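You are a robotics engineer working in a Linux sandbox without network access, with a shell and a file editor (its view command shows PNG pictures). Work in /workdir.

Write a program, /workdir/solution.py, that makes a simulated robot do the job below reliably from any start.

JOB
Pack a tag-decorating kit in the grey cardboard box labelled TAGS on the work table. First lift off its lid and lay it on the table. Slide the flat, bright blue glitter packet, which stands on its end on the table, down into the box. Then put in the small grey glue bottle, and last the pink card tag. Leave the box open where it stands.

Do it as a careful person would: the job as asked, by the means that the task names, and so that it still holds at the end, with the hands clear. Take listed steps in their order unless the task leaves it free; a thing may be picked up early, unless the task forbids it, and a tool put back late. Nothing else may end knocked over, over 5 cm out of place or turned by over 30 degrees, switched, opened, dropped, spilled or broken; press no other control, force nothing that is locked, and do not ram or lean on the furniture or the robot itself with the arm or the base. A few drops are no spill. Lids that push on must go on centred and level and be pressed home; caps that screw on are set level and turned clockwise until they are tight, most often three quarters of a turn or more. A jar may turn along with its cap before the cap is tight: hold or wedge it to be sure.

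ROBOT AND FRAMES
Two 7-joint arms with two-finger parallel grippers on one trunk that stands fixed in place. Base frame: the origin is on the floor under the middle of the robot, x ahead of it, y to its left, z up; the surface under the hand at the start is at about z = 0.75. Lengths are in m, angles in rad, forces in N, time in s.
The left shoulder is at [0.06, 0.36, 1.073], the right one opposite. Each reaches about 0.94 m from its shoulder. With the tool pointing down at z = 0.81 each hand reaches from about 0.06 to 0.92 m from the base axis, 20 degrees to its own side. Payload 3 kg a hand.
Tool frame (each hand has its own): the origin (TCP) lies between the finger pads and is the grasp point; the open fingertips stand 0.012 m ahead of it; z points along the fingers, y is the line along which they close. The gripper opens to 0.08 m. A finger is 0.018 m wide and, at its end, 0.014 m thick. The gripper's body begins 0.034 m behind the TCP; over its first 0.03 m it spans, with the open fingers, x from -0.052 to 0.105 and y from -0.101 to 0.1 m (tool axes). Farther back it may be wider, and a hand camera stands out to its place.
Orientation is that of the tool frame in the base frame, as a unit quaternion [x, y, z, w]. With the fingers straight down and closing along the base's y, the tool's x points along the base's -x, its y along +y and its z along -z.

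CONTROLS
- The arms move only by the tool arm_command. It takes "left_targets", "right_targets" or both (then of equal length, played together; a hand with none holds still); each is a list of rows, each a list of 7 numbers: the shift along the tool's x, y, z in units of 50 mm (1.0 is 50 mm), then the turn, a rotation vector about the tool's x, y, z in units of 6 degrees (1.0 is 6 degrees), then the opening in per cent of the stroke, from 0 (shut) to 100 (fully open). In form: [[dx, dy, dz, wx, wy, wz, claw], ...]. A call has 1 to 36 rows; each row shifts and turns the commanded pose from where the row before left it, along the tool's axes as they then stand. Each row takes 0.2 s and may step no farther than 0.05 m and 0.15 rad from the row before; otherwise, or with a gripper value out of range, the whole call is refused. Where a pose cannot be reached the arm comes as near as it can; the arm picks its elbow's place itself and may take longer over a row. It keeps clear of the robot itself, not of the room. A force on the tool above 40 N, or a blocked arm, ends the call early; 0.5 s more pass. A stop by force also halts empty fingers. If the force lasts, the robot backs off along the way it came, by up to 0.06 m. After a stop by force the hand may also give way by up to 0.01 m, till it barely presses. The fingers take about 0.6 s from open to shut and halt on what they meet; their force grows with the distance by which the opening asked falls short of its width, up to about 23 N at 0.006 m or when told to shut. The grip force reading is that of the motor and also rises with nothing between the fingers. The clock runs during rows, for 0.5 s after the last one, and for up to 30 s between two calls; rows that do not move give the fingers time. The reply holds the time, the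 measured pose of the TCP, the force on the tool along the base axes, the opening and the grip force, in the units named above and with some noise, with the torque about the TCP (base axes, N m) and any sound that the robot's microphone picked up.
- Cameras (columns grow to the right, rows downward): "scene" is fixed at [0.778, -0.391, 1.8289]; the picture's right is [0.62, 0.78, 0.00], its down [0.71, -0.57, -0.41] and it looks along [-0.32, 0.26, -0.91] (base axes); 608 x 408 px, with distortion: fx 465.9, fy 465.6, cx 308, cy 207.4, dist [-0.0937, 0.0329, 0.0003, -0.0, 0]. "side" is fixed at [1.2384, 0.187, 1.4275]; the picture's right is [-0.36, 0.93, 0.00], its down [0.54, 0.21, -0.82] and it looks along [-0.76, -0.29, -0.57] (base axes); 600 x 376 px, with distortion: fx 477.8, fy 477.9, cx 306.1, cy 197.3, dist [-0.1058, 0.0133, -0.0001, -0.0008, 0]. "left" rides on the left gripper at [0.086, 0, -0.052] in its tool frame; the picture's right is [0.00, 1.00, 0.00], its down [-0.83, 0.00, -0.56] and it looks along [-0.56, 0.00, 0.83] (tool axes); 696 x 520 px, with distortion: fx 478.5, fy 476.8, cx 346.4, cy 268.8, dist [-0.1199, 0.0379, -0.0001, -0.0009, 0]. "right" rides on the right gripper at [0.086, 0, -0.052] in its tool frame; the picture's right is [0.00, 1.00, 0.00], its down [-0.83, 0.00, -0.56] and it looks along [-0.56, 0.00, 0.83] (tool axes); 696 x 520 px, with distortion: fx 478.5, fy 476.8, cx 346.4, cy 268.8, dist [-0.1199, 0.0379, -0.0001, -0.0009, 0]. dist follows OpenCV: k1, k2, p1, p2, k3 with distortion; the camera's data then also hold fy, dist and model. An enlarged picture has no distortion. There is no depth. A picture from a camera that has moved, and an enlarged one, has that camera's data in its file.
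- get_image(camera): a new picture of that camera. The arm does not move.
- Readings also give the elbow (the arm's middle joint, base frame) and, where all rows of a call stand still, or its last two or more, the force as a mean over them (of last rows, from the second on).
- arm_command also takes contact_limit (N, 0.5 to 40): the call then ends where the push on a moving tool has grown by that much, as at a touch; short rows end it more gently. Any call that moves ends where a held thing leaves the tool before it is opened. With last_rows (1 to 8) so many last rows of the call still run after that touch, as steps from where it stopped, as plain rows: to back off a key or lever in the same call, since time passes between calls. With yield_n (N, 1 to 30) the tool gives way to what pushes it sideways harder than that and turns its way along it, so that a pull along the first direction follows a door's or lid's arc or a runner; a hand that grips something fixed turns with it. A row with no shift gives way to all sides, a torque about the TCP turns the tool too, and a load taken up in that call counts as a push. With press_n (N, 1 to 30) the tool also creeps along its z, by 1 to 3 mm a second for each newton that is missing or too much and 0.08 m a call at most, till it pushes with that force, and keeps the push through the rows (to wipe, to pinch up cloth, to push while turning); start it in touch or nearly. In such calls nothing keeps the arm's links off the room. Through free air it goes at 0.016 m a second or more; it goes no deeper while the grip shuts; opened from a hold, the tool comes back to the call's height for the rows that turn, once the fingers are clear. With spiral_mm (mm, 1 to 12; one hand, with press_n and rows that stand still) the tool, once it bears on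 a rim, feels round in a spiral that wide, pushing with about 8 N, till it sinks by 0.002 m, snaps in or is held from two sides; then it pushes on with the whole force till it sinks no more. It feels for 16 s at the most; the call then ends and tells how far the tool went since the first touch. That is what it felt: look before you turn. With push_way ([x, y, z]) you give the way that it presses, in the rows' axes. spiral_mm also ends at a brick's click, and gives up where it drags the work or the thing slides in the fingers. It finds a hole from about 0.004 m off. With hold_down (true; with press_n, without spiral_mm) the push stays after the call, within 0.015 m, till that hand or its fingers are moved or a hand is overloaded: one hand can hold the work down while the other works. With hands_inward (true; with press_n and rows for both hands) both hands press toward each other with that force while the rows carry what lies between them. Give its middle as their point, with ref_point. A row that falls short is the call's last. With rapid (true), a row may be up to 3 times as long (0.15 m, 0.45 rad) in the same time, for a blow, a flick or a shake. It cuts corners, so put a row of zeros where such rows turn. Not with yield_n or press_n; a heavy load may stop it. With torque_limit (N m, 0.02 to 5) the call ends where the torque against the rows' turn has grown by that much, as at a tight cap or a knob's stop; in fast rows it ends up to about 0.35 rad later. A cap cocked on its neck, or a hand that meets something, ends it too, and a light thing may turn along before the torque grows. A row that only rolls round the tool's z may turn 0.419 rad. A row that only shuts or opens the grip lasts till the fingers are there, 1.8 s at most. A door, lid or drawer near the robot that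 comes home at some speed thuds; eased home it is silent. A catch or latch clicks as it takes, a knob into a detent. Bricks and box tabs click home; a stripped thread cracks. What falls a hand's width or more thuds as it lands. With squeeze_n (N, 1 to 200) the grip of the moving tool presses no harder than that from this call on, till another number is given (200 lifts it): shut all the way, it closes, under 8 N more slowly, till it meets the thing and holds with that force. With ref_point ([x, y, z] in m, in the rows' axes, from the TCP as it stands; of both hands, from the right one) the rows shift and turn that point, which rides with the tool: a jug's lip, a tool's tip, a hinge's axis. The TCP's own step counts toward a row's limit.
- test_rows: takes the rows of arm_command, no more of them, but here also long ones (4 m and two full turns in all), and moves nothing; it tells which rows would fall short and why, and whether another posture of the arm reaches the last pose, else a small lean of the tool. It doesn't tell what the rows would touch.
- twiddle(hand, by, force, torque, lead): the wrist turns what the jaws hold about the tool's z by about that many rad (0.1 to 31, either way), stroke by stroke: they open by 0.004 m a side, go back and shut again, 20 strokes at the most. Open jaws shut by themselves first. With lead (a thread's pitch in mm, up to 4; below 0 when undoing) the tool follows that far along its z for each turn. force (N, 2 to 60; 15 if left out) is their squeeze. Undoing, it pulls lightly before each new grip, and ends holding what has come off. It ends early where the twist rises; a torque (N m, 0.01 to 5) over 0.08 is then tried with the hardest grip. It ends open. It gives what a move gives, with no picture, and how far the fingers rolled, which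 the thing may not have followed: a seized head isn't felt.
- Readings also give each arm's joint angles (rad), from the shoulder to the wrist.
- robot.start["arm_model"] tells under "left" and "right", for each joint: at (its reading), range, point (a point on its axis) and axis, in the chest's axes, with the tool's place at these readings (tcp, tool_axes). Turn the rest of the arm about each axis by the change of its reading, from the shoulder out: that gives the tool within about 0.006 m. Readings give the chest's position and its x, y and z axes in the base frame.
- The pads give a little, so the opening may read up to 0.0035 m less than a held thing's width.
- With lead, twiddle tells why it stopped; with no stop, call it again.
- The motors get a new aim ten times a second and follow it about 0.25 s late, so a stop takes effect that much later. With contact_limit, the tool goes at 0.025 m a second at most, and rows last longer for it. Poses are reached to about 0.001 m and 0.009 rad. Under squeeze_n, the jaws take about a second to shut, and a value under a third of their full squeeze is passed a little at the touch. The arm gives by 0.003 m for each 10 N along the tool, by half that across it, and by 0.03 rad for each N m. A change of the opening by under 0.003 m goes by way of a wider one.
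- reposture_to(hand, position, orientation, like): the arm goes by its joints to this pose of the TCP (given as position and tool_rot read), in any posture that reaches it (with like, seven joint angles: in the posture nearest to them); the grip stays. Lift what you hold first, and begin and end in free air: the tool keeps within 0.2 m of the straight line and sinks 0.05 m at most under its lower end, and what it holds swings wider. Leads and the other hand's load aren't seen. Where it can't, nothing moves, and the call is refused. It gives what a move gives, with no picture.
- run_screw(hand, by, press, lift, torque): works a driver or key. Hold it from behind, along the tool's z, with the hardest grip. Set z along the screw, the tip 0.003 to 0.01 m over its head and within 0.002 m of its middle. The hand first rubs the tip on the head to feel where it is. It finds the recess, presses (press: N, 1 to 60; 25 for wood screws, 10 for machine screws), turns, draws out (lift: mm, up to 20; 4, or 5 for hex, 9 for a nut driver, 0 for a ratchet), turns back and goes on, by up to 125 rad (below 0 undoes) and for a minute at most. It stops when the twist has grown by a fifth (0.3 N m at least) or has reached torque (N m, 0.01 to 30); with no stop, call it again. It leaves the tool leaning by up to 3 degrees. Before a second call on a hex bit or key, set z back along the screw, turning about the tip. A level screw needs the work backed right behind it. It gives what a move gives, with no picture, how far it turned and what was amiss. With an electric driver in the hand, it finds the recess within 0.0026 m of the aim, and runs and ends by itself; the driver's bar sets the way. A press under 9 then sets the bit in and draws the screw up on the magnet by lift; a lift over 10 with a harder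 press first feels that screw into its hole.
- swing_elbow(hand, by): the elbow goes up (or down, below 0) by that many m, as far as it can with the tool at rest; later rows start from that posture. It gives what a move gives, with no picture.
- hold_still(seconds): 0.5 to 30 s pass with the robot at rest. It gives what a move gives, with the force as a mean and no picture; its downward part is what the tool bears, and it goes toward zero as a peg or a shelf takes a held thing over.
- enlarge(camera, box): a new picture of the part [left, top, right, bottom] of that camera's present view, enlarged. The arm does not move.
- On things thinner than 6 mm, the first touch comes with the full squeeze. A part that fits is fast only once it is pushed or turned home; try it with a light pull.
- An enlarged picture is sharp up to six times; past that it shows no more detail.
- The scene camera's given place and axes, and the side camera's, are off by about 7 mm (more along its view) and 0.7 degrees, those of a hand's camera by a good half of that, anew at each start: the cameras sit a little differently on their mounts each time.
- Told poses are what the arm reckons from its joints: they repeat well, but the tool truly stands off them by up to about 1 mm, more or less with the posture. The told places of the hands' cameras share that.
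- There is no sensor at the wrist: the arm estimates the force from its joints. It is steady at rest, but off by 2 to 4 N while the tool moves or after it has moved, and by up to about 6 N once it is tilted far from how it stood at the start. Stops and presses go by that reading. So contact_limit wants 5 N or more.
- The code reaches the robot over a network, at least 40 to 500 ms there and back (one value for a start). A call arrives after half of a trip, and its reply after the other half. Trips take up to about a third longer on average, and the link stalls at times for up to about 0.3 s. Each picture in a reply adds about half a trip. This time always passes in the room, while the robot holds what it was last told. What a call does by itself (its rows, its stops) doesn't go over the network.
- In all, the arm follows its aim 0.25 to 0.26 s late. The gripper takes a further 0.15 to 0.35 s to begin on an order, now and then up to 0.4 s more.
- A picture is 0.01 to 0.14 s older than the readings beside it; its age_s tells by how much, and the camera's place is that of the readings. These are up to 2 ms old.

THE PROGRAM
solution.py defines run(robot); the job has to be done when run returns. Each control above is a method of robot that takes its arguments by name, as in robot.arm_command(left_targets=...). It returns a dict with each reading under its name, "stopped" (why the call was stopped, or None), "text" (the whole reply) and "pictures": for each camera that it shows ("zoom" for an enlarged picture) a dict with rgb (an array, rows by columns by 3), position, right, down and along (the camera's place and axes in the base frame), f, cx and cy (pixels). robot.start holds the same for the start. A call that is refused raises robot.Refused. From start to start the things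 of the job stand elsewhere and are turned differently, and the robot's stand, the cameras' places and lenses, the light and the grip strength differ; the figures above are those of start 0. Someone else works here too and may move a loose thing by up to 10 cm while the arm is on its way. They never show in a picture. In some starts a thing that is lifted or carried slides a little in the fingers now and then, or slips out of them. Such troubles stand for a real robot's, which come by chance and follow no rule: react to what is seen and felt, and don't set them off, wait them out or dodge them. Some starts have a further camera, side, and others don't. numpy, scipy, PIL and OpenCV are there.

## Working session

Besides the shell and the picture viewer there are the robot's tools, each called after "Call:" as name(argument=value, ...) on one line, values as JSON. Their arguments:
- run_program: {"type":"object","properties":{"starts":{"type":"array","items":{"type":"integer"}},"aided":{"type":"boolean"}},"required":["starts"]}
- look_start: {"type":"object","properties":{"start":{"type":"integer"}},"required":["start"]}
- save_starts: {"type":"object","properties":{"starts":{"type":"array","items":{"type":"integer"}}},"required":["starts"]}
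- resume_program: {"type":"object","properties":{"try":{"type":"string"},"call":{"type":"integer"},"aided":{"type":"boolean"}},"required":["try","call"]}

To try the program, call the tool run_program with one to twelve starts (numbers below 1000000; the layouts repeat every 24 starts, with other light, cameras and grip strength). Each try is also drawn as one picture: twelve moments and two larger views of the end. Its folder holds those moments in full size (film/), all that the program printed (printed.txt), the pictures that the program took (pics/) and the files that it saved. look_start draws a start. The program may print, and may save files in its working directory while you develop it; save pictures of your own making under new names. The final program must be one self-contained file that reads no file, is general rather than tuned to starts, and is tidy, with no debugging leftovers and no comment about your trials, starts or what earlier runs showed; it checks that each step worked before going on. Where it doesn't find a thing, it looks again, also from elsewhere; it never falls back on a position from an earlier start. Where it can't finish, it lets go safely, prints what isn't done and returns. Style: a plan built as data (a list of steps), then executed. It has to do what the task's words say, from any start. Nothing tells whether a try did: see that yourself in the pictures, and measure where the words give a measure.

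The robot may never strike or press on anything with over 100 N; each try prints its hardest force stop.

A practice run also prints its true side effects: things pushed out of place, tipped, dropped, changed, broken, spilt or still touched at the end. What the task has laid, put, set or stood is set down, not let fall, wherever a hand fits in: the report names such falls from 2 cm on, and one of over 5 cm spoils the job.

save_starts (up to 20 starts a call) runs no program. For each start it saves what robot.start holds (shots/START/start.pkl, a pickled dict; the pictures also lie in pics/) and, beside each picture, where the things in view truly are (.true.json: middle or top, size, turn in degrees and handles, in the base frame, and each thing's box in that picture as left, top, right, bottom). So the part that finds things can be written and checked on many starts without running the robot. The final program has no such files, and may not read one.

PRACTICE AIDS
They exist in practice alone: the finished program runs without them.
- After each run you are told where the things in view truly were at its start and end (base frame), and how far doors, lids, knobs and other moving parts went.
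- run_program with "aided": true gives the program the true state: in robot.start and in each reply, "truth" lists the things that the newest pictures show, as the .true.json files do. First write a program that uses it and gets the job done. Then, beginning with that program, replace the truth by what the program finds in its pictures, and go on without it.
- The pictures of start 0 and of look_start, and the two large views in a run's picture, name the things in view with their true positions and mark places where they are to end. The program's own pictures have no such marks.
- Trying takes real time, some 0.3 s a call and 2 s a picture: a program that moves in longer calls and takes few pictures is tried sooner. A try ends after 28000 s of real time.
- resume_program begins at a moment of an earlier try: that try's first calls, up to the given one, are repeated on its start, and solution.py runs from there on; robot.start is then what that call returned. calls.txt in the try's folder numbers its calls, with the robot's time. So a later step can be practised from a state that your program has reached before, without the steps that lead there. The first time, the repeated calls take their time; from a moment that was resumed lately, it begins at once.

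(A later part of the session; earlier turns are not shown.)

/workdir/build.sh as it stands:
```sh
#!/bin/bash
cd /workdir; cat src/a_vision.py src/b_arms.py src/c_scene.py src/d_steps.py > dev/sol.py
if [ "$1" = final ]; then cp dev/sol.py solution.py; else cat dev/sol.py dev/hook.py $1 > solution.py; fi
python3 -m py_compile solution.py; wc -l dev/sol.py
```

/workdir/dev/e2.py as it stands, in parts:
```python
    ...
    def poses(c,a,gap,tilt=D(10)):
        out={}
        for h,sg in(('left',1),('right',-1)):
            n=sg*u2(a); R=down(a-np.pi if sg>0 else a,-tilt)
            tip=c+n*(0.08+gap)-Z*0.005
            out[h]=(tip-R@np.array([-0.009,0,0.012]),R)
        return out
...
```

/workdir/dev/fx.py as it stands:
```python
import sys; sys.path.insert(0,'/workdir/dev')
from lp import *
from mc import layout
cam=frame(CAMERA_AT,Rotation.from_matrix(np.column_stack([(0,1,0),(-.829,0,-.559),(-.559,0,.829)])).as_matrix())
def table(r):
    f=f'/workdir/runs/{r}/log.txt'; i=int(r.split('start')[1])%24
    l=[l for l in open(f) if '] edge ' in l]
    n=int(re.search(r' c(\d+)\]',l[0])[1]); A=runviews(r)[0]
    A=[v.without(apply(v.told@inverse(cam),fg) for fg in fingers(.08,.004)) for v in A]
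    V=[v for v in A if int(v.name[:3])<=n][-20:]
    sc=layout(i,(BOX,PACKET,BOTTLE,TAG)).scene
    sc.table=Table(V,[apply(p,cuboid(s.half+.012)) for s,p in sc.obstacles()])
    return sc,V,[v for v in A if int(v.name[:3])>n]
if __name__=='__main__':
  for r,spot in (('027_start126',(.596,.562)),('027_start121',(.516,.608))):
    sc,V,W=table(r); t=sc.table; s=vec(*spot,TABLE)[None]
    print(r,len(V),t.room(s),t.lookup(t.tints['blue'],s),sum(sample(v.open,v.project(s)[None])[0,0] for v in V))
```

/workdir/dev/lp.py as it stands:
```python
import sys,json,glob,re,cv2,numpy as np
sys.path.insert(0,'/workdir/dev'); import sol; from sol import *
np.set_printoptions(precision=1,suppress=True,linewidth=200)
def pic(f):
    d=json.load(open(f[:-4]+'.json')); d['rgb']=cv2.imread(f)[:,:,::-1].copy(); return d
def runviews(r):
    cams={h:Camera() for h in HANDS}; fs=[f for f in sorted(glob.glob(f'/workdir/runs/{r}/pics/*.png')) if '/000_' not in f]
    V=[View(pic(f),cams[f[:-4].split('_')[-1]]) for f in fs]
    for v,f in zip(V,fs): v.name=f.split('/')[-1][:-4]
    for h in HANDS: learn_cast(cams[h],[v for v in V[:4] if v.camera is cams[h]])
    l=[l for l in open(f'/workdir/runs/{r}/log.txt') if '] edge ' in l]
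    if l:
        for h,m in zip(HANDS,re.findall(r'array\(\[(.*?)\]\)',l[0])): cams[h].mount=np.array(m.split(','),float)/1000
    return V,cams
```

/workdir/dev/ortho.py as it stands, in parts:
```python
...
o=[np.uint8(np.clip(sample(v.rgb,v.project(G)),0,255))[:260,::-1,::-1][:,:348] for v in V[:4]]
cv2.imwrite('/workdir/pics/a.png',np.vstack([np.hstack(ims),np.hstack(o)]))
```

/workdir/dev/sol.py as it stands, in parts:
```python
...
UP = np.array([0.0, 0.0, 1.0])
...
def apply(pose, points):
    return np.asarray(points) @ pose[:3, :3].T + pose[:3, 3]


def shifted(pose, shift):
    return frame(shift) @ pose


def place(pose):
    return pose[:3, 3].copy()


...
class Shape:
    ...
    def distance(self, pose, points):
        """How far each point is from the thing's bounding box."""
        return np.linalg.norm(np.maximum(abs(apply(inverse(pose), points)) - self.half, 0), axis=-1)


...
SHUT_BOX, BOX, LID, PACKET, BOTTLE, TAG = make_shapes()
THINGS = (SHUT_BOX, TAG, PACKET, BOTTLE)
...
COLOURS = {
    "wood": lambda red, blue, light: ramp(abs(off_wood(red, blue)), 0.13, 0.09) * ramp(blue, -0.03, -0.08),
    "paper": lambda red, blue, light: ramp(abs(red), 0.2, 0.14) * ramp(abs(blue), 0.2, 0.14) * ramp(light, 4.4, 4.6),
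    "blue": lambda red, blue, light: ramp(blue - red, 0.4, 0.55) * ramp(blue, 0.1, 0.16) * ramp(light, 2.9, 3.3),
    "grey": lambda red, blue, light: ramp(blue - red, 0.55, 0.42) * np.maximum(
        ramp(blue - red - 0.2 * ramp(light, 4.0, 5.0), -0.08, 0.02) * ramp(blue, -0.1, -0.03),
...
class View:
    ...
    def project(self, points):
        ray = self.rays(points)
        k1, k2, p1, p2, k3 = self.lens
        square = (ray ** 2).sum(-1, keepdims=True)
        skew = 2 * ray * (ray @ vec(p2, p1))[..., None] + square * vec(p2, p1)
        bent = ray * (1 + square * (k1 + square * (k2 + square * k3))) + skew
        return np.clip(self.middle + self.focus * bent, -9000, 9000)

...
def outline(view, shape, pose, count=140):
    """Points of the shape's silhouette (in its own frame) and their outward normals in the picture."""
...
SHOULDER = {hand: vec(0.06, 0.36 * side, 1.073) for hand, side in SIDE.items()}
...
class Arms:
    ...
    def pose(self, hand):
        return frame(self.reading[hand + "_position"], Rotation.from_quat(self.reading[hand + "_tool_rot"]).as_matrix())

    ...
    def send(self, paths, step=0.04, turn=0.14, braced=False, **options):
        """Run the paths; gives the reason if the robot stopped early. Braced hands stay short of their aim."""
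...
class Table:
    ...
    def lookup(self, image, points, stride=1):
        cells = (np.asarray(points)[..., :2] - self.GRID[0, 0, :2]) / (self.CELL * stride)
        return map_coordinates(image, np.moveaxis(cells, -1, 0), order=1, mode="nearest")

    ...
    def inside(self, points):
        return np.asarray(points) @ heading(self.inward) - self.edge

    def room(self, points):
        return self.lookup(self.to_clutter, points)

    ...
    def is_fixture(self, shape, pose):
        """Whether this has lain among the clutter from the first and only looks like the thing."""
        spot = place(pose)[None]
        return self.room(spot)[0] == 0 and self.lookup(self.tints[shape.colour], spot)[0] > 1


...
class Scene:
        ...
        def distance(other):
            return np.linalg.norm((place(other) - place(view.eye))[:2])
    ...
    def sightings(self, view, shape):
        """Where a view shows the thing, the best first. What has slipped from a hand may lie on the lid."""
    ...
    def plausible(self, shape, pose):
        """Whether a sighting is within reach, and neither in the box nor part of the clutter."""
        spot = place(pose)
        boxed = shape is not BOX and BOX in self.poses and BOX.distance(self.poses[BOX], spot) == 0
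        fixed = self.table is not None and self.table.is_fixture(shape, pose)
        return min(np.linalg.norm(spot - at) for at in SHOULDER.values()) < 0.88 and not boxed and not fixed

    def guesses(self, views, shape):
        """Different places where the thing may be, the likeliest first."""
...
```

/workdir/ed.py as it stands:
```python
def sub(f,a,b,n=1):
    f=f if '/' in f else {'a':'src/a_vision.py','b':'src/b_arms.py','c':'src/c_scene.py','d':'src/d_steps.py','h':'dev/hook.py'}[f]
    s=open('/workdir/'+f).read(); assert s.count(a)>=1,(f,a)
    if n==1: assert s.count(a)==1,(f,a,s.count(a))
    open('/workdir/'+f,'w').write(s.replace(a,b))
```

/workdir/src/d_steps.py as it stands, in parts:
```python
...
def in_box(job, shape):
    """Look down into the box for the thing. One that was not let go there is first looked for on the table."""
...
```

```bash
cd /workdir && grep -n "above 40\|40 N\|force on" runs/02[257]_start*/log.txt | cut -c1-260; grep -h -A12 "load glue bottle" runs/027_start131/log.txt | tail -14 | cut -c1-250; grep -h -B1 -A1 "contact_limit': 6" runs/022_start1{03,06,08}/log.txt | cut -c1-220
```

```text
runs/025_start124/log.txt:385:[ 669.8 c333]   r [531.4 -12.1 762.5] [73.5 -0.1  0.1] err [ 31.9 -53.3  -0.2] 16.6 F [-1.8  2.1  2.3] op 0.068 {'press_n': 10} stopped in row 19 (right hand): the force on the tool passed its limit at 40 N (the readings are fro [
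runs/027_start131/log.txt:208:[ 400.8 c178]   r [ 463.5 -321.3  856.3] [130.8  -0.    0.1] err [-0.1 -0.3  3.4] 0.1 F [-0.6  2.7 -0.7] op 0.0141 {'contact_limit': 6} stopped in row 8 (right hand): the force on the tool passed its limit at 40 N (the readings ar
--
[ 389.8 c174] load glue bottle True m0.67 s0.59 in hand [-0.   0.  44.4] lean [0. 0.] world [ 463.2 -320.5  947. ] TRUE [ 463. -320.  948.] -64.0 tilt 0
[ 389.8 c174] follow box True m0.81 s0.89 [ 500.7 -312.9  820. ] x40.8 up1 moved 0.8 TRUE [ 501. -313.  820.] 41.0 tilt 0
[ 392.0 c175]   r [ 464.7 -320.5  992. ] [131.1   0.3   0.1] err [ 0.6  0.3 -0.3] 0.3 F [ 1.6  1.7 -1.2] op 0.0141   
[ 393.1 c176]   r [ 464.1 -320.9  991.8] [130.8  -0.2  -0.4] err [ 0.6  0.2 -0.4] 0.2 F [ 0.1  1.6 -0.9] op 0.0141   
[ 394.3 c177]   r [ 463.7 -320.9  992.3] [130.8  -0.    0.1] err [0.1 0.1 0.1] 0.1 F [ 1.2  1.4 -1.2] op 0.0141   
[ 400.8 c178]   r [ 463.5 -321.3  856.3] [130.8  -0.    0.1] err [-0.1 -0.3  3.4] 0.1 F [-0.6  2.7 -0.7] op 0.0141 {'contact_limit': 6} stopped in row 8 (right hand): the force on the tool passed its limit at 40 N (the readings are from [-0.26, -0.16
[ 401.9 c179]   r [ 463.5 -321.1  857.1] [130.8  -0.    0.1] err [ 0.   0.2 -0.2] 0.0 F [-0.1  0.  -1.1] op 0.0141   
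[ 403.3 c180]   r [ 463.5 -321.1  857.1] [130.8  -0.    0.1] err [ 0.   0.1 -0.1] 0.0 F [ 0.1  0.8 -0.1] op 0.0211   
[ 405.9 c181]   r [ 463.8 -321.1  927. ] [130.8  -0.    0.1] err [ 0.4  0.2 -0.2] 0.0 F [-0.3  1.2 -0.9] op 0.0211   
[ 405.9 c181] < stow  cpu 0.7
[ 411.8 c182]   r [ 518.1 -332.6 1018.7] [ 3.1 34.   0.4] err [ 0.2 -0.7 -0.4] 0.4 F [-0.6 -0.1 -0.2] op 0.08   
[ 411.8 c183] follow box True m1.00 s0.96 [ 499.3 -313.   820. ] x41.0 up1 moved 1.4 TRUE [ 500. -313.  820.] 41.0 tilt 0
[ 411.8 c183] inside glue bottle True 688 TRUE [ 463. -321.  796.] -64.0 tilt 0 TRUE [ 500. -313.  820.] 41.0 tilt 0
[ 195.2 c71]   r [ 588.1 -109.7 1012.9] [148.9  -0.1   0.1] err [ 0.5  0.3 -1.2] 0.2 F [ 1.1 -1.1 -1.9] op 0.0397   
[ 202.5 c72]   r [ 588.1 -109.5  860.1] [148.9  -0.1   0.1] err [ 0.4  0.5 -0.1] 0.1 F [ 0.  -2.  -2.1] op 0.0397 {'contact_limit': 6}  
[ 204.3 c73]   r [ 588.1 -109.4  860.8] [148.9  -0.1   0.1] err [ 0.4  0.6 -0.3] 0.1 F [ 0.5 -1.4 -1.7] op 0.0397   
--
[ 251.8 c94]   l [ 544.8 -146.6  993.1] [-31.3   0.3  -0. ] err [ 0.7 -0.   0.8] 0.3 F [ 0.  -0.2  0.5] op 0.0141   
[ 258.6 c95]   l [ 544.3 -147.1  856.4] [-31.3   0.2   0.1] err [ 0.  -0.5  4. ] 0.2 F [-0.3 -1.6  0.2] op 0.0141 {'contact_limit': 6} stopped in row 9 (left hand): touch [0.24, 0.07, -0.12]
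[ 260.5 c96]   l [ 544.1 -147.   857.3] [-31.3   0.3  -0. ] err [-0.2  0.1 -0.1] 0.1 F [-0.1 -1.8 -1. ] op 0.0141   
--
[ 421.8 c151]   r [ 562.1 -160.9 1011.9] [58.8  0.1 -0.2] err [-0.3  0.1  0.2] 0.2 F [-1.1 -1.7 -1.7] op 0.0006   
[ 429.2 c152]   r [ 562.2 -160.9  860.1] [58.8  0.1 -0.2] err [-0.1  0.1  2. ] 0.1 F [ 2.2 -2.2 -1.1] op 0.0006 {'contact_limit': 6} stopped in row 9 (right hand): touch [0.22, 0.15, -0.06]
[ 430.5 c153]   r [ 562.3 -161.2  861.1] [58.8  0.1 -0.2] err [ 0.1 -0.3  0. ] 0.0 F [ 1.1 -2.4 -0.7] op 0.0006   
--
[ 186.7 c71]   r [ 490.6  -92.4 1012.8] [144.1   0.1   0.1] err [-0.3 -0.   0.4] 0.4 F [ 0.2 -0.1 -1.4] op 0.0398   
[ 194.3 c72]   r [490.6 -91.9 858.9] [143.6   0.1   0.1] err [-0.2  0.5  0.4] 0.3 F [-0.3  1.3  0.9] op 0.0398 {'contact_limit': 6} stopped in row 9 (right hand): touch [-0.12, 0.02, -0.04]
[ 203.2 c73]   r [490.8 -91.8 859.8] [143.6   0.1   0.1] err [ 0.2  0.1 -0.1] 0.0 F [-0.1  1.1  0.4] op 0.0398   
--
[ 287.6 c94]   l [ 473.8 -147.1  992.8] [-35.6  -0.1  -0. ] err [-0.2 -0.3 -0.3] 0.3 F [-0.9 -0.8 -0.5] op 0.0144   
[ 294.7 c95]   l [ 474.3 -147.6  855.7] [-35.6  -0.3   0.3] err [ 0.4 -0.7  2.5] 0.5 F [-1.   1.3  1.4] op 0.0144 {'contact_limit': 6} stopped in row 8 (left hand): touch [-0.12, 0.19, 0.05]
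[ 296.8 c96]   l [ 474.4 -147.7  856.3] [-35.6  -0.3   0.1] err [ 0.1 -0.1 -0.4] 0.1 F [-0.5  0.8 -0.8] op 0.0144   
--
[ 456.2 c145]   r [ 452.  -138.1 1007.2] [54.  -0.1  0.1] err [0.2 0.2 0. ] 0.2 F [0.  1.1 0.6] op 0.0   
[ 463.9 c146]   r [ 452.  -138.3  856.5] [54.1 -0.   0.2] err [ 0.2 -0.1  3.1] 0.2 F [0.  1.5 1.1] op 0.0 {'contact_limit': 6} stopped in row 9 (right hand): touch [-0.26, 0.16, -0.02]
[ 466.1 c147]   r [ 451.9 -138.2  857.6] [54.1 -0.   0.2] err [-0.1  0.1  0.1] 0.0 F [-0.2  1.3  1.2] op 0.0   
--
[ 142.4 c70]   r [ 596.2 -212.9 1013.9] [122.8   0.2   0.1] err [-0.2  0.3 -0.2] 0.4 F [-0.9  2.9 -1.9] op 0.0396   
[ 149.3 c71]   r [ 596.5 -213.4  860.7] [122.8   0.2   0.1] err [ 0.1 -0.3  0.5] 0.3 F [-1.1  1.7  0.9] op 0.0396 {'contact_limit': 6}  
[ 150.3 c72]   r [ 596.1 -213.1  861.4] [122.8   0.2   0.1] err [-0.3  0.  -0.3] 0.3 F [-0.4  1.5  0.3] op 0.0396   
--
[ 204.9 c96]   r [ 561.2 -255.4  993.3] [122.4  -0.3   0.3] err [0.8 0.3 0.1] 0.3 F [-1.6  0.  -0.6] op 0.014   
[ 211.7 c97]   r [ 560.5 -256.5  856.2] [122.4  -0.4   0.2] err [-0.1 -0.9  2.8] 0.4 F [-4.9 -1.7 11.6] op 0.014 {'contact_limit': 6}  
[ 242.6 c98]   r [ 560.4 -256.1  856.6] [122.5  -0.4   0.4] err [-0.2 -0.5 -0.6] 0.2 F [-0.7  1.4  0.1] op 0.0144   
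--
[ 429.3 c161]   r [ 544.8 -239.7 1009.6] [31.7  0.1 -0.1] err [ 0.7 -0.3  0.2] 0.3 F [-1.6  1.8  1.2] op 0.0   
[ 436.5 c162]   r [ 545.  -239.6  859.4] [31.7  0.1 -0.1] err [ 0.8 -0.2  4.2] 0.2 F [-1.1  1.8  2. ] op 0.0 {'contact_limit': 6} stopped in row 9 (right hand): touch [-0.28, -0.15, 0.12]
[ 438.2 c163]   r [ 545.  -239.6  860.5] [31.7  0.1 -0.1] err [0.  0.  0.1] 0.0 F [-0.8  1.4  1.5] op 0.0   
```

```bash
cd /workdir && cat > /tmp/e6.py <<'EOF'
import sys; sys.path.insert(0,'/workdir')
from ed import sub
sub('b','''        """Go straight on slowly until something is touched; gives how much of the way was left."""
        goal = shifted(self.aim[hand], by)
        end = place(self.pose(hand)) + by
        self.send({hand: [goal]}, step=0.02, braced=True, contact_limit=limit)
        return (end - place(self.pose(hand))) @ by / np.linalg.norm(by)
''','''        """Go straight on until something is touched, creeping at the last; gives how much of the way was left."""
        length = np.linalg.norm(by)
        end = place(self.pose(hand)) + by
        path = [shifted(self.aim[hand], by * (1 - short / length)) for short in np.linspace(min(0.009, length), 0, 7)]
        self.send({hand: path}, step=0.02, braced=True, contact_limit=limit)
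        return (end - place(self.pose(hand))) @ by / length
''')
sub('c','''        self.tints = dict.fromkeys((shape.colour for shape in THINGS), 0)
''','''        tints = dict.fromkeys((shape.colour for shape in THINGS), 0)
''')
sub('c','''            for name in self.tints:
                self.tints[name] += clear * COLOURS[name](red, blue, light)
''','''            for name in tints:
                tints[name] += clear * COLOURS[name](red, blue, light)
        self.tinted = {name: np.uint8(tint >= np.minimum(0.5 * shown, 1.1)) for name, tint in tints.items()}
''')
sub('c','self.lookup(self.tints[shape.colour], spot)[0] > 1','self.lookup(self.tinted[shape.colour], spot)[0] > 0')
sub('d','''    tries: int = 4
''','''    tries: int = 7
''')
sub('d','lay_lid, lid_lies),','lay_lid, lid_lies, tries=4),')
sub('d','lambda job: in_box(job, TAG), tries=5),','lambda job: in_box(job, TAG)),')
EOF
python3 /tmp/e6.py; ./build.sh; cat > /tmp/t.py <<'EOF'
import sys; sys.path.insert(0,'/workdir/dev')
from fx import *
for r in ('027_start126','027_start121','027_start132','027_start129'):
    sc,V,W=table(r); W=W[8:]
    sc.poses.pop(PACKET)
    for shape in (PACKET,BOTTLE):
        print(r,shape.name,[ (place(p)*1000).round() for p in sc.guesses(V[:4],shape)], [ (place(p)*1000).round() for p in sc.guesses(W[:22],shape)])
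EOF
python3 /tmp/t.py
```

```text
1764 dev/sol.py
027_start126 glitter packet [array([ 468., -246.,  805.])] [array([ 467., -246.,  805.]), array([807., 679., 805.])]
027_start126 glue bottle [array([520., 215., 792.]), array([748.,  53., 764.]), array([749., 329., 764.])] [array([520., 215., 792.]), array([749., 330., 764.]), array([755., 279., 764.])]
027_start121 glitter packet [array([ 469., -246.,  806.])] [array([ 471., -245.,  806.])]
027_start121 glue bottle [array([609., 141., 792.]), array([743.,  99., 764.])] [array([609., 141., 793.]), array([152., 763., 764.]), array([239., 316., 764.])]
027_start132 glitter packet [array([ 552., -366.,  806.])] [array([ 551., -367.,  806.]), array([ 608., -282.,  786.]), array([ 558., -294.,  770.])]
027_start132 glue bottle [array([455., 116., 793.]), array([752., 279., 764.])] [array([456., 115., 792.]), array([752., 277., 764.]), array([ 666., -108.,  764.])]
027_start129 glitter packet [array([ 470., -416.,  805.])] [array([ 470., -415.,  805.]), array([ 559., -478.,  806.]), array([ 637., -490.,  770.])]
027_start129 glue bottle [array([375., 257., 792.]), array([696., 101., 764.]), array([703., 334., 764.])] [array([375., 259., 792.]), array([ 751., -100.,  764.]), array([696., 101., 764.])]
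```

```bash
cd /workdir && cat > /tmp/t.py <<'EOF'
import sys; sys.path.insert(0,'/workdir/dev')
from fx import *
ims=[]
for r in ('027_start126','027_start121','027_start132','027_start129'):
    sc,V,W=table(r)
    for v in V[:4]:
        for s in sc.sightings(v,BOTTLE):
            if s.match>.5 and s.seen>.3 and sc.plausible(BOTTLE,s.pose) and s.pose[0,3]>.68:
                p=v.project(place(s.pose)).astype(int); im=v.rgb[:,:,::-1].astype('u1').copy()
                for q in outline(v,BOTTLE,s.pose,40)[1]: im[int(q[1])%520,int(q[0])%696]=(0,0,255)
                im=cv2.copyMakeBorder(im,50,50,50,50,0); c=cv2.resize(im[p[1]:p[1]+100,p[0]:p[0]+100],None,fx=2,fy=2)
                cv2.putText(c,f"{r[-3:]} {s.match:.2f} {sc.table.room(place(s.pose)[None])[0]:.3f}",(2,14),0,.5,(0,255,255),1); ims.append(c)
print(len(ims)); ims=ims[:14]; ims+=[ims[0]*0]*(-len(ims)%7)
cv2.imwrite('/workdir/pics/a.png',np.vstack([np.hstack(ims[k:k+7]) for k in range(0,len(ims),7)]))
EOF
python3 /tmp/t.py
```

```text
8
```

View /workdir/pics/a.png

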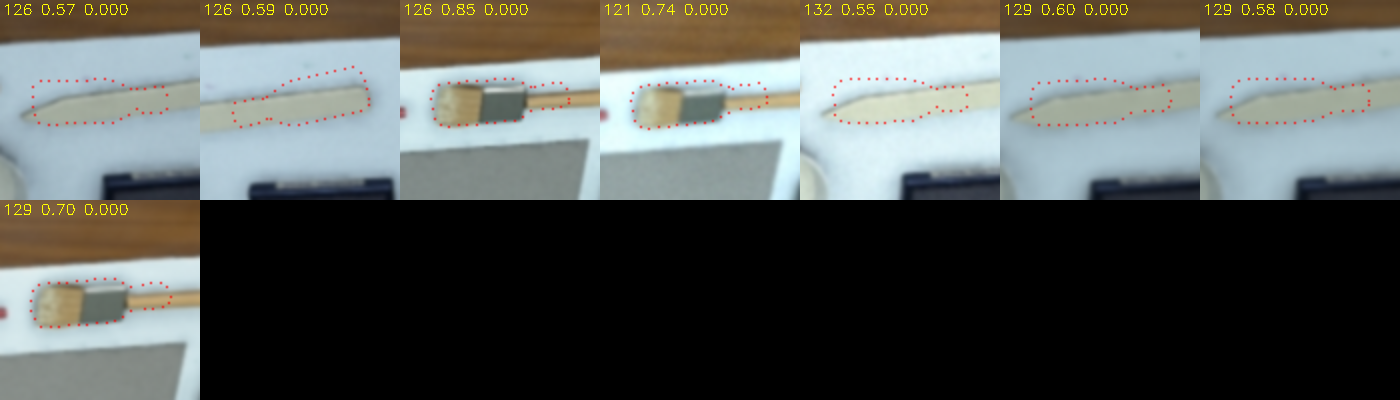

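```bash
cd /workdir && cat > /tmp/t.py <<'EOF'
import sys; sys.path.insert(0,'/workdir/dev')
from fx import *
ims=[]
for r in ('027_start126','027_start121','027_start132','027_start129','027_start123','027_start125'):
    sc,V,W=table(r); t=sc.table
    ims.append(np.hstack([np.uint8(t.tinted['olive']*200+55*(t.to_objects==0))[100:290],np.uint8(t.tinted['blue']*200+55*(t.to_objects==0))[100:290]]))
    for v in V[:4]:
        for s in sc.sightings(v,BOTTLE):
            if s.match>.5 and s.seen>.3 and sc.plausible(BOTTLE,s.pose) and s.pose[0,3]>.68:
                P=apply(s.pose,np.linspace((0,0,-.04),(0,0,.04),9))
                print(r,place(s.pose)[:2]*1000,t.lookup(t.tinted['olive'],P),(t.lookup(t.to_objects,P)*1000).round())
cv2.imwrite('/workdir/pics/a.png',np.vstack(ims))
EOF
python3 /tmp/t.py
```

```text
027_start126 [754.901 277.02 ] [0 0 0 0 0 0 0 1 1] [57. 67. 77. 80. 77. 76. 75. 75. 76.]
027_start126 [749.492 329.207] [0 0 0 0 0 0 1 1 1] [88. 86. 86. 86. 82. 78. 76. 73. 71.]
027_start126 [748.171  53.003] [1 1 1 1 0 0 0 0 0] [ 5.  0.  0.  5.  7. 11. 14. 12. 12.]
027_start121 [743.363  99.149] [1 1 1 1 0 0 0 0 0] [ 8.  1.  0.  8. 15. 23. 19. 13. 13.]
027_start132 [752.269 279.471] [0 0 0 0 0 1 1 1 1] [95. 89. 84. 80. 77. 76. 75. 75. 76.]
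027_start129 [703.282 334.28 ] [0 0 0 0 0 0 1 1 1] [72. 82. 80. 77. 75. 75. 75. 76. 78.]
027_start129 [703.692 329.944] [0 0 0 0 0 0 1 1 1] [67. 77. 81. 78. 75. 74. 74. 75. 76.]
027_start129 [695.541 100.707] [0 1 1 1 0 0 0 0 0] [ 9.  0.  0.  2.  8. 10. 11. 14. 11.]
027_start123 [756.981 326.395] [0 0 0 0 0 1 1 0 0] [82. 80. 77. 76. 75. 76. 67. 57. 48.]
027_start123 [755.436 335.992] [0 0 0 0 0 0 1 1 1] [56. 66. 76. 77. 75. 75. 75. 76. 77.]
027_start125 [683.595  81.107] [1 1 1 1 1 0 0 0 0] [106.  96.  86.  76.  66.  56.  46.  36.  27.]
027_start125 [683.687  81.086] [1 1 1 1 1 0 0 0 0] [106.  96.  86.  76.  66.  56.  46.  36.  26.]
```

View /workdir/pics/a.png

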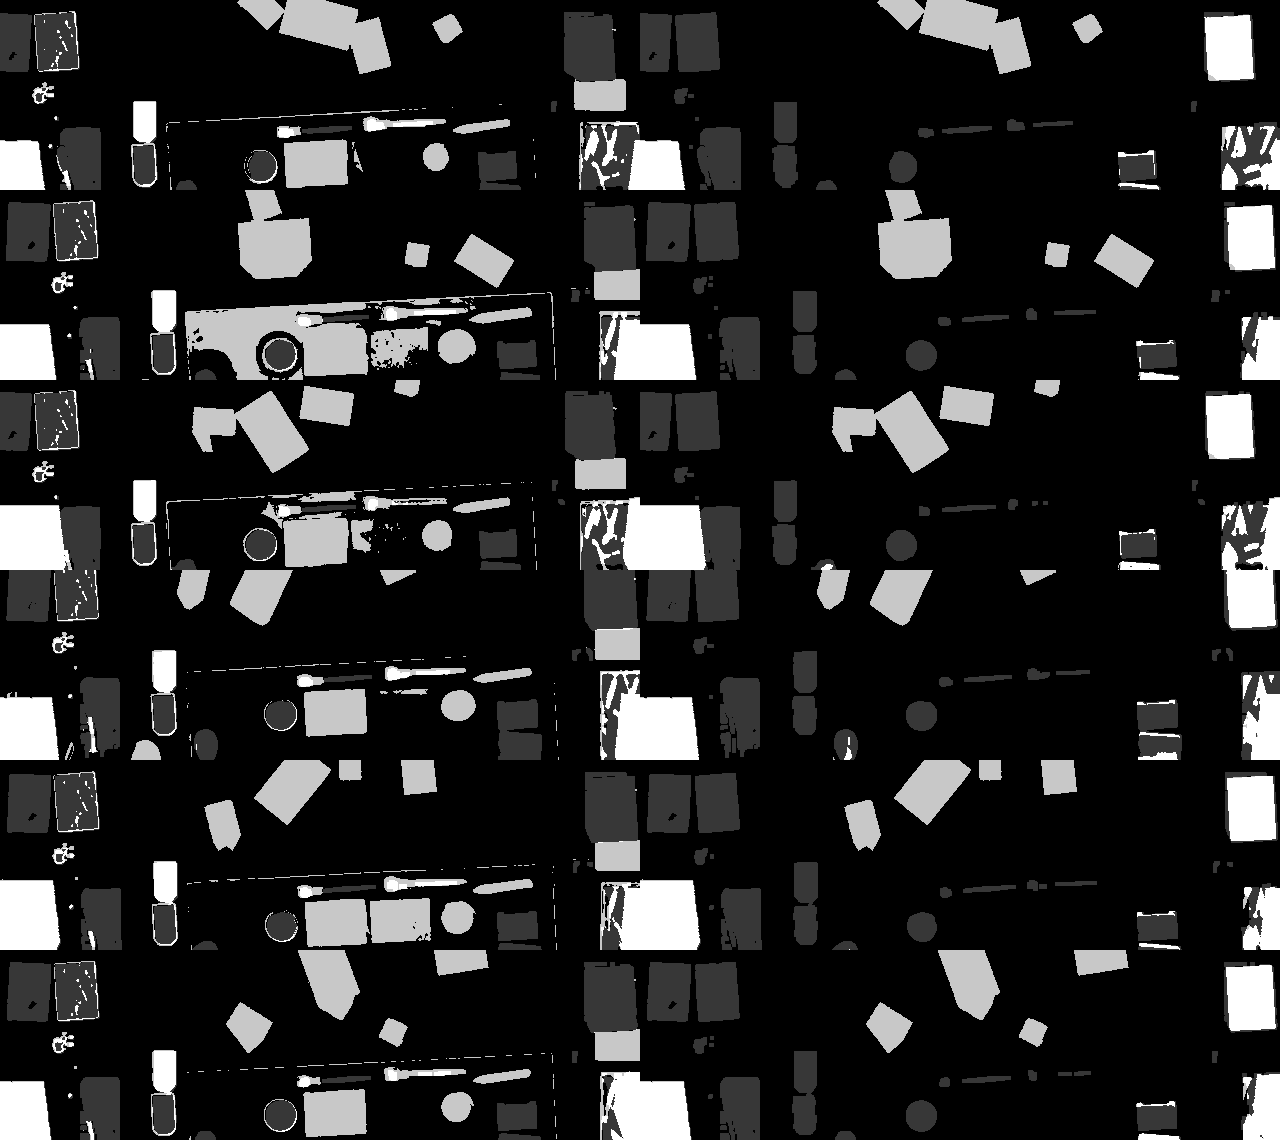

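```bash
cd /workdir && cat > /tmp/e7.py <<'EOF'
import sys; sys.path.insert(0,'/workdir')
from ed import sub
sub('c','''        spot = place(pose)[None]
        return self.room(spot)[0] == 0 and self.lookup(self.tinted[shape.colour], spot)[0] > 0
''','''        axis = apply(pose, np.linspace(-UP, UP, 11) * shape.half)
        return np.sum((self.room(axis) == 0) & (self.lookup(self.tinted[shape.colour], axis) > 0)) > 1
''')
EOF
python3 /tmp/e7.py; ./build.sh; cat > /tmp/t.py <<'EOF'
import sys; sys.path.insert(0,'/workdir/dev')
from fx import *
for r in ('027_start126','027_start121','027_start132','027_start129','027_start123','027_start125'):
    sc,V,W=table(r); W=W[8:]
    sc.poses.pop(PACKET)
    for shape in (PACKET,BOTTLE,TAG,LID):
        print(r,shape.name,[ (place(p)*1000).round() for p in sc.guesses(V[:4],shape)], [ (place(p)*1000).round() for p in sc.guesses(W[:16],shape)] if shape is not LID else '')
EOF
python3 /tmp/t.py | sed 's/array//g'
```

```text
1764 dev/sol.py
027_start126 glitter packet [([ 468., -246.,  805.])] [([ 467., -246.,  805.]), ([807., 679., 805.])]
027_start126 glue bottle [([520., 215., 792.])] [([520., 215., 792.])]
027_start126 card tag [([564.,  21., 750.])] [([563.,  21., 750.])]
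027_start126 lid [] 
027_start121 glitter packet [([ 469., -246.,  806.])] [([ 471., -245.,  806.])]
027_start121 glue bottle [([609., 141., 792.])] [([609., 141., 793.]), ([152., 763., 764.]), ([239., 316., 764.])]
027_start121 card tag [([626., 308., 750.])] [([626., 308., 750.])]
027_start121 lid [] 
027_start132 glitter packet [([ 552., -366.,  806.])] [([ 551., -367.,  806.]), ([ 608., -282.,  786.]), ([ 558., -294.,  770.])]
027_start132 glue bottle [([455., 116., 793.])] [([456., 115., 792.]), ([ 666., -108.,  764.])]
027_start132 card tag [([512., -82., 750.])] [([512., -82., 750.])]
027_start132 lid [] 
027_start129 glitter packet [([ 470., -416.,  805.])] [([ 470., -415.,  805.]), ([ 637., -490.,  770.]), ([ 567., -434.,  770.])]
027_start129 glue bottle [([375., 257., 792.])] [([375., 259., 792.]), ([ 637., -944.,  764.])]
027_start129 card tag [([412.,  74., 750.])] [([413.,  75., 750.])]
027_start129 lid [] 
027_start123 glitter packet [([ 607., -344.,  806.])] [([ 605., -345.,  805.]), ([ 670., -330.,  770.])]
027_start123 glue bottle [([472., -25., 792.])] [([472., -27., 792.]), ([546., -53., 764.])]
027_start123 card tag [([468., 143., 750.])] [([471., 145., 750.])]
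027_start123 lid [([ 533., -136.,  761.])] 
027_start125 glitter packet [([ 633., -278.,  805.])] [([ 632., -278.,  806.]), ([641., -59., 785.])]
027_start125 glue bottle [([654.,  82., 793.])] [([655.,  82., 793.]), ([537., 313., 764.])]
027_start125 card tag [([464., 250., 750.])] [([464., 250., 750.])]
027_start125 lid [([ 506., -161.,  761.])] 
```

```bash
cd /workdir && cat > /tmp/e8.py <<'EOF'
import sys; sys.path.insert(0,'/workdir')
from ed import sub
sub('c','''        """Whether a sighting is within reach, and neither in the box nor part of the clutter."""
        spot = place(pose)
        boxed = shape is not BOX and BOX in self.poses and BOX.distance(self.poses[BOX], spot) == 0
        fixed = self.table is not None and self.table.is_fixture(shape, pose)
        return min(np.linalg.norm(spot - at) for at in SHOULDER.values()) < 0.88 and not boxed and not fixed
''','''        """Whether a sighting is within reach on the table, and neither in the box nor part of the clutter."""
        spot = place(pose)
        if shape is not BOX and BOX in self.poses and BOX.distance(self.poses[BOX], spot) == 0:
            return False
        if self.table is not None and (self.table.inside(spot) < -0.02 or self.table.is_fixture(shape, pose)):
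            return False
        return min(np.linalg.norm(spot - at) for at in SHOULDER.values()) < 0.88
''')
EOF
python3 /tmp/e8.py; ./build.sh
```

```text
1766 dev/sol.py
```

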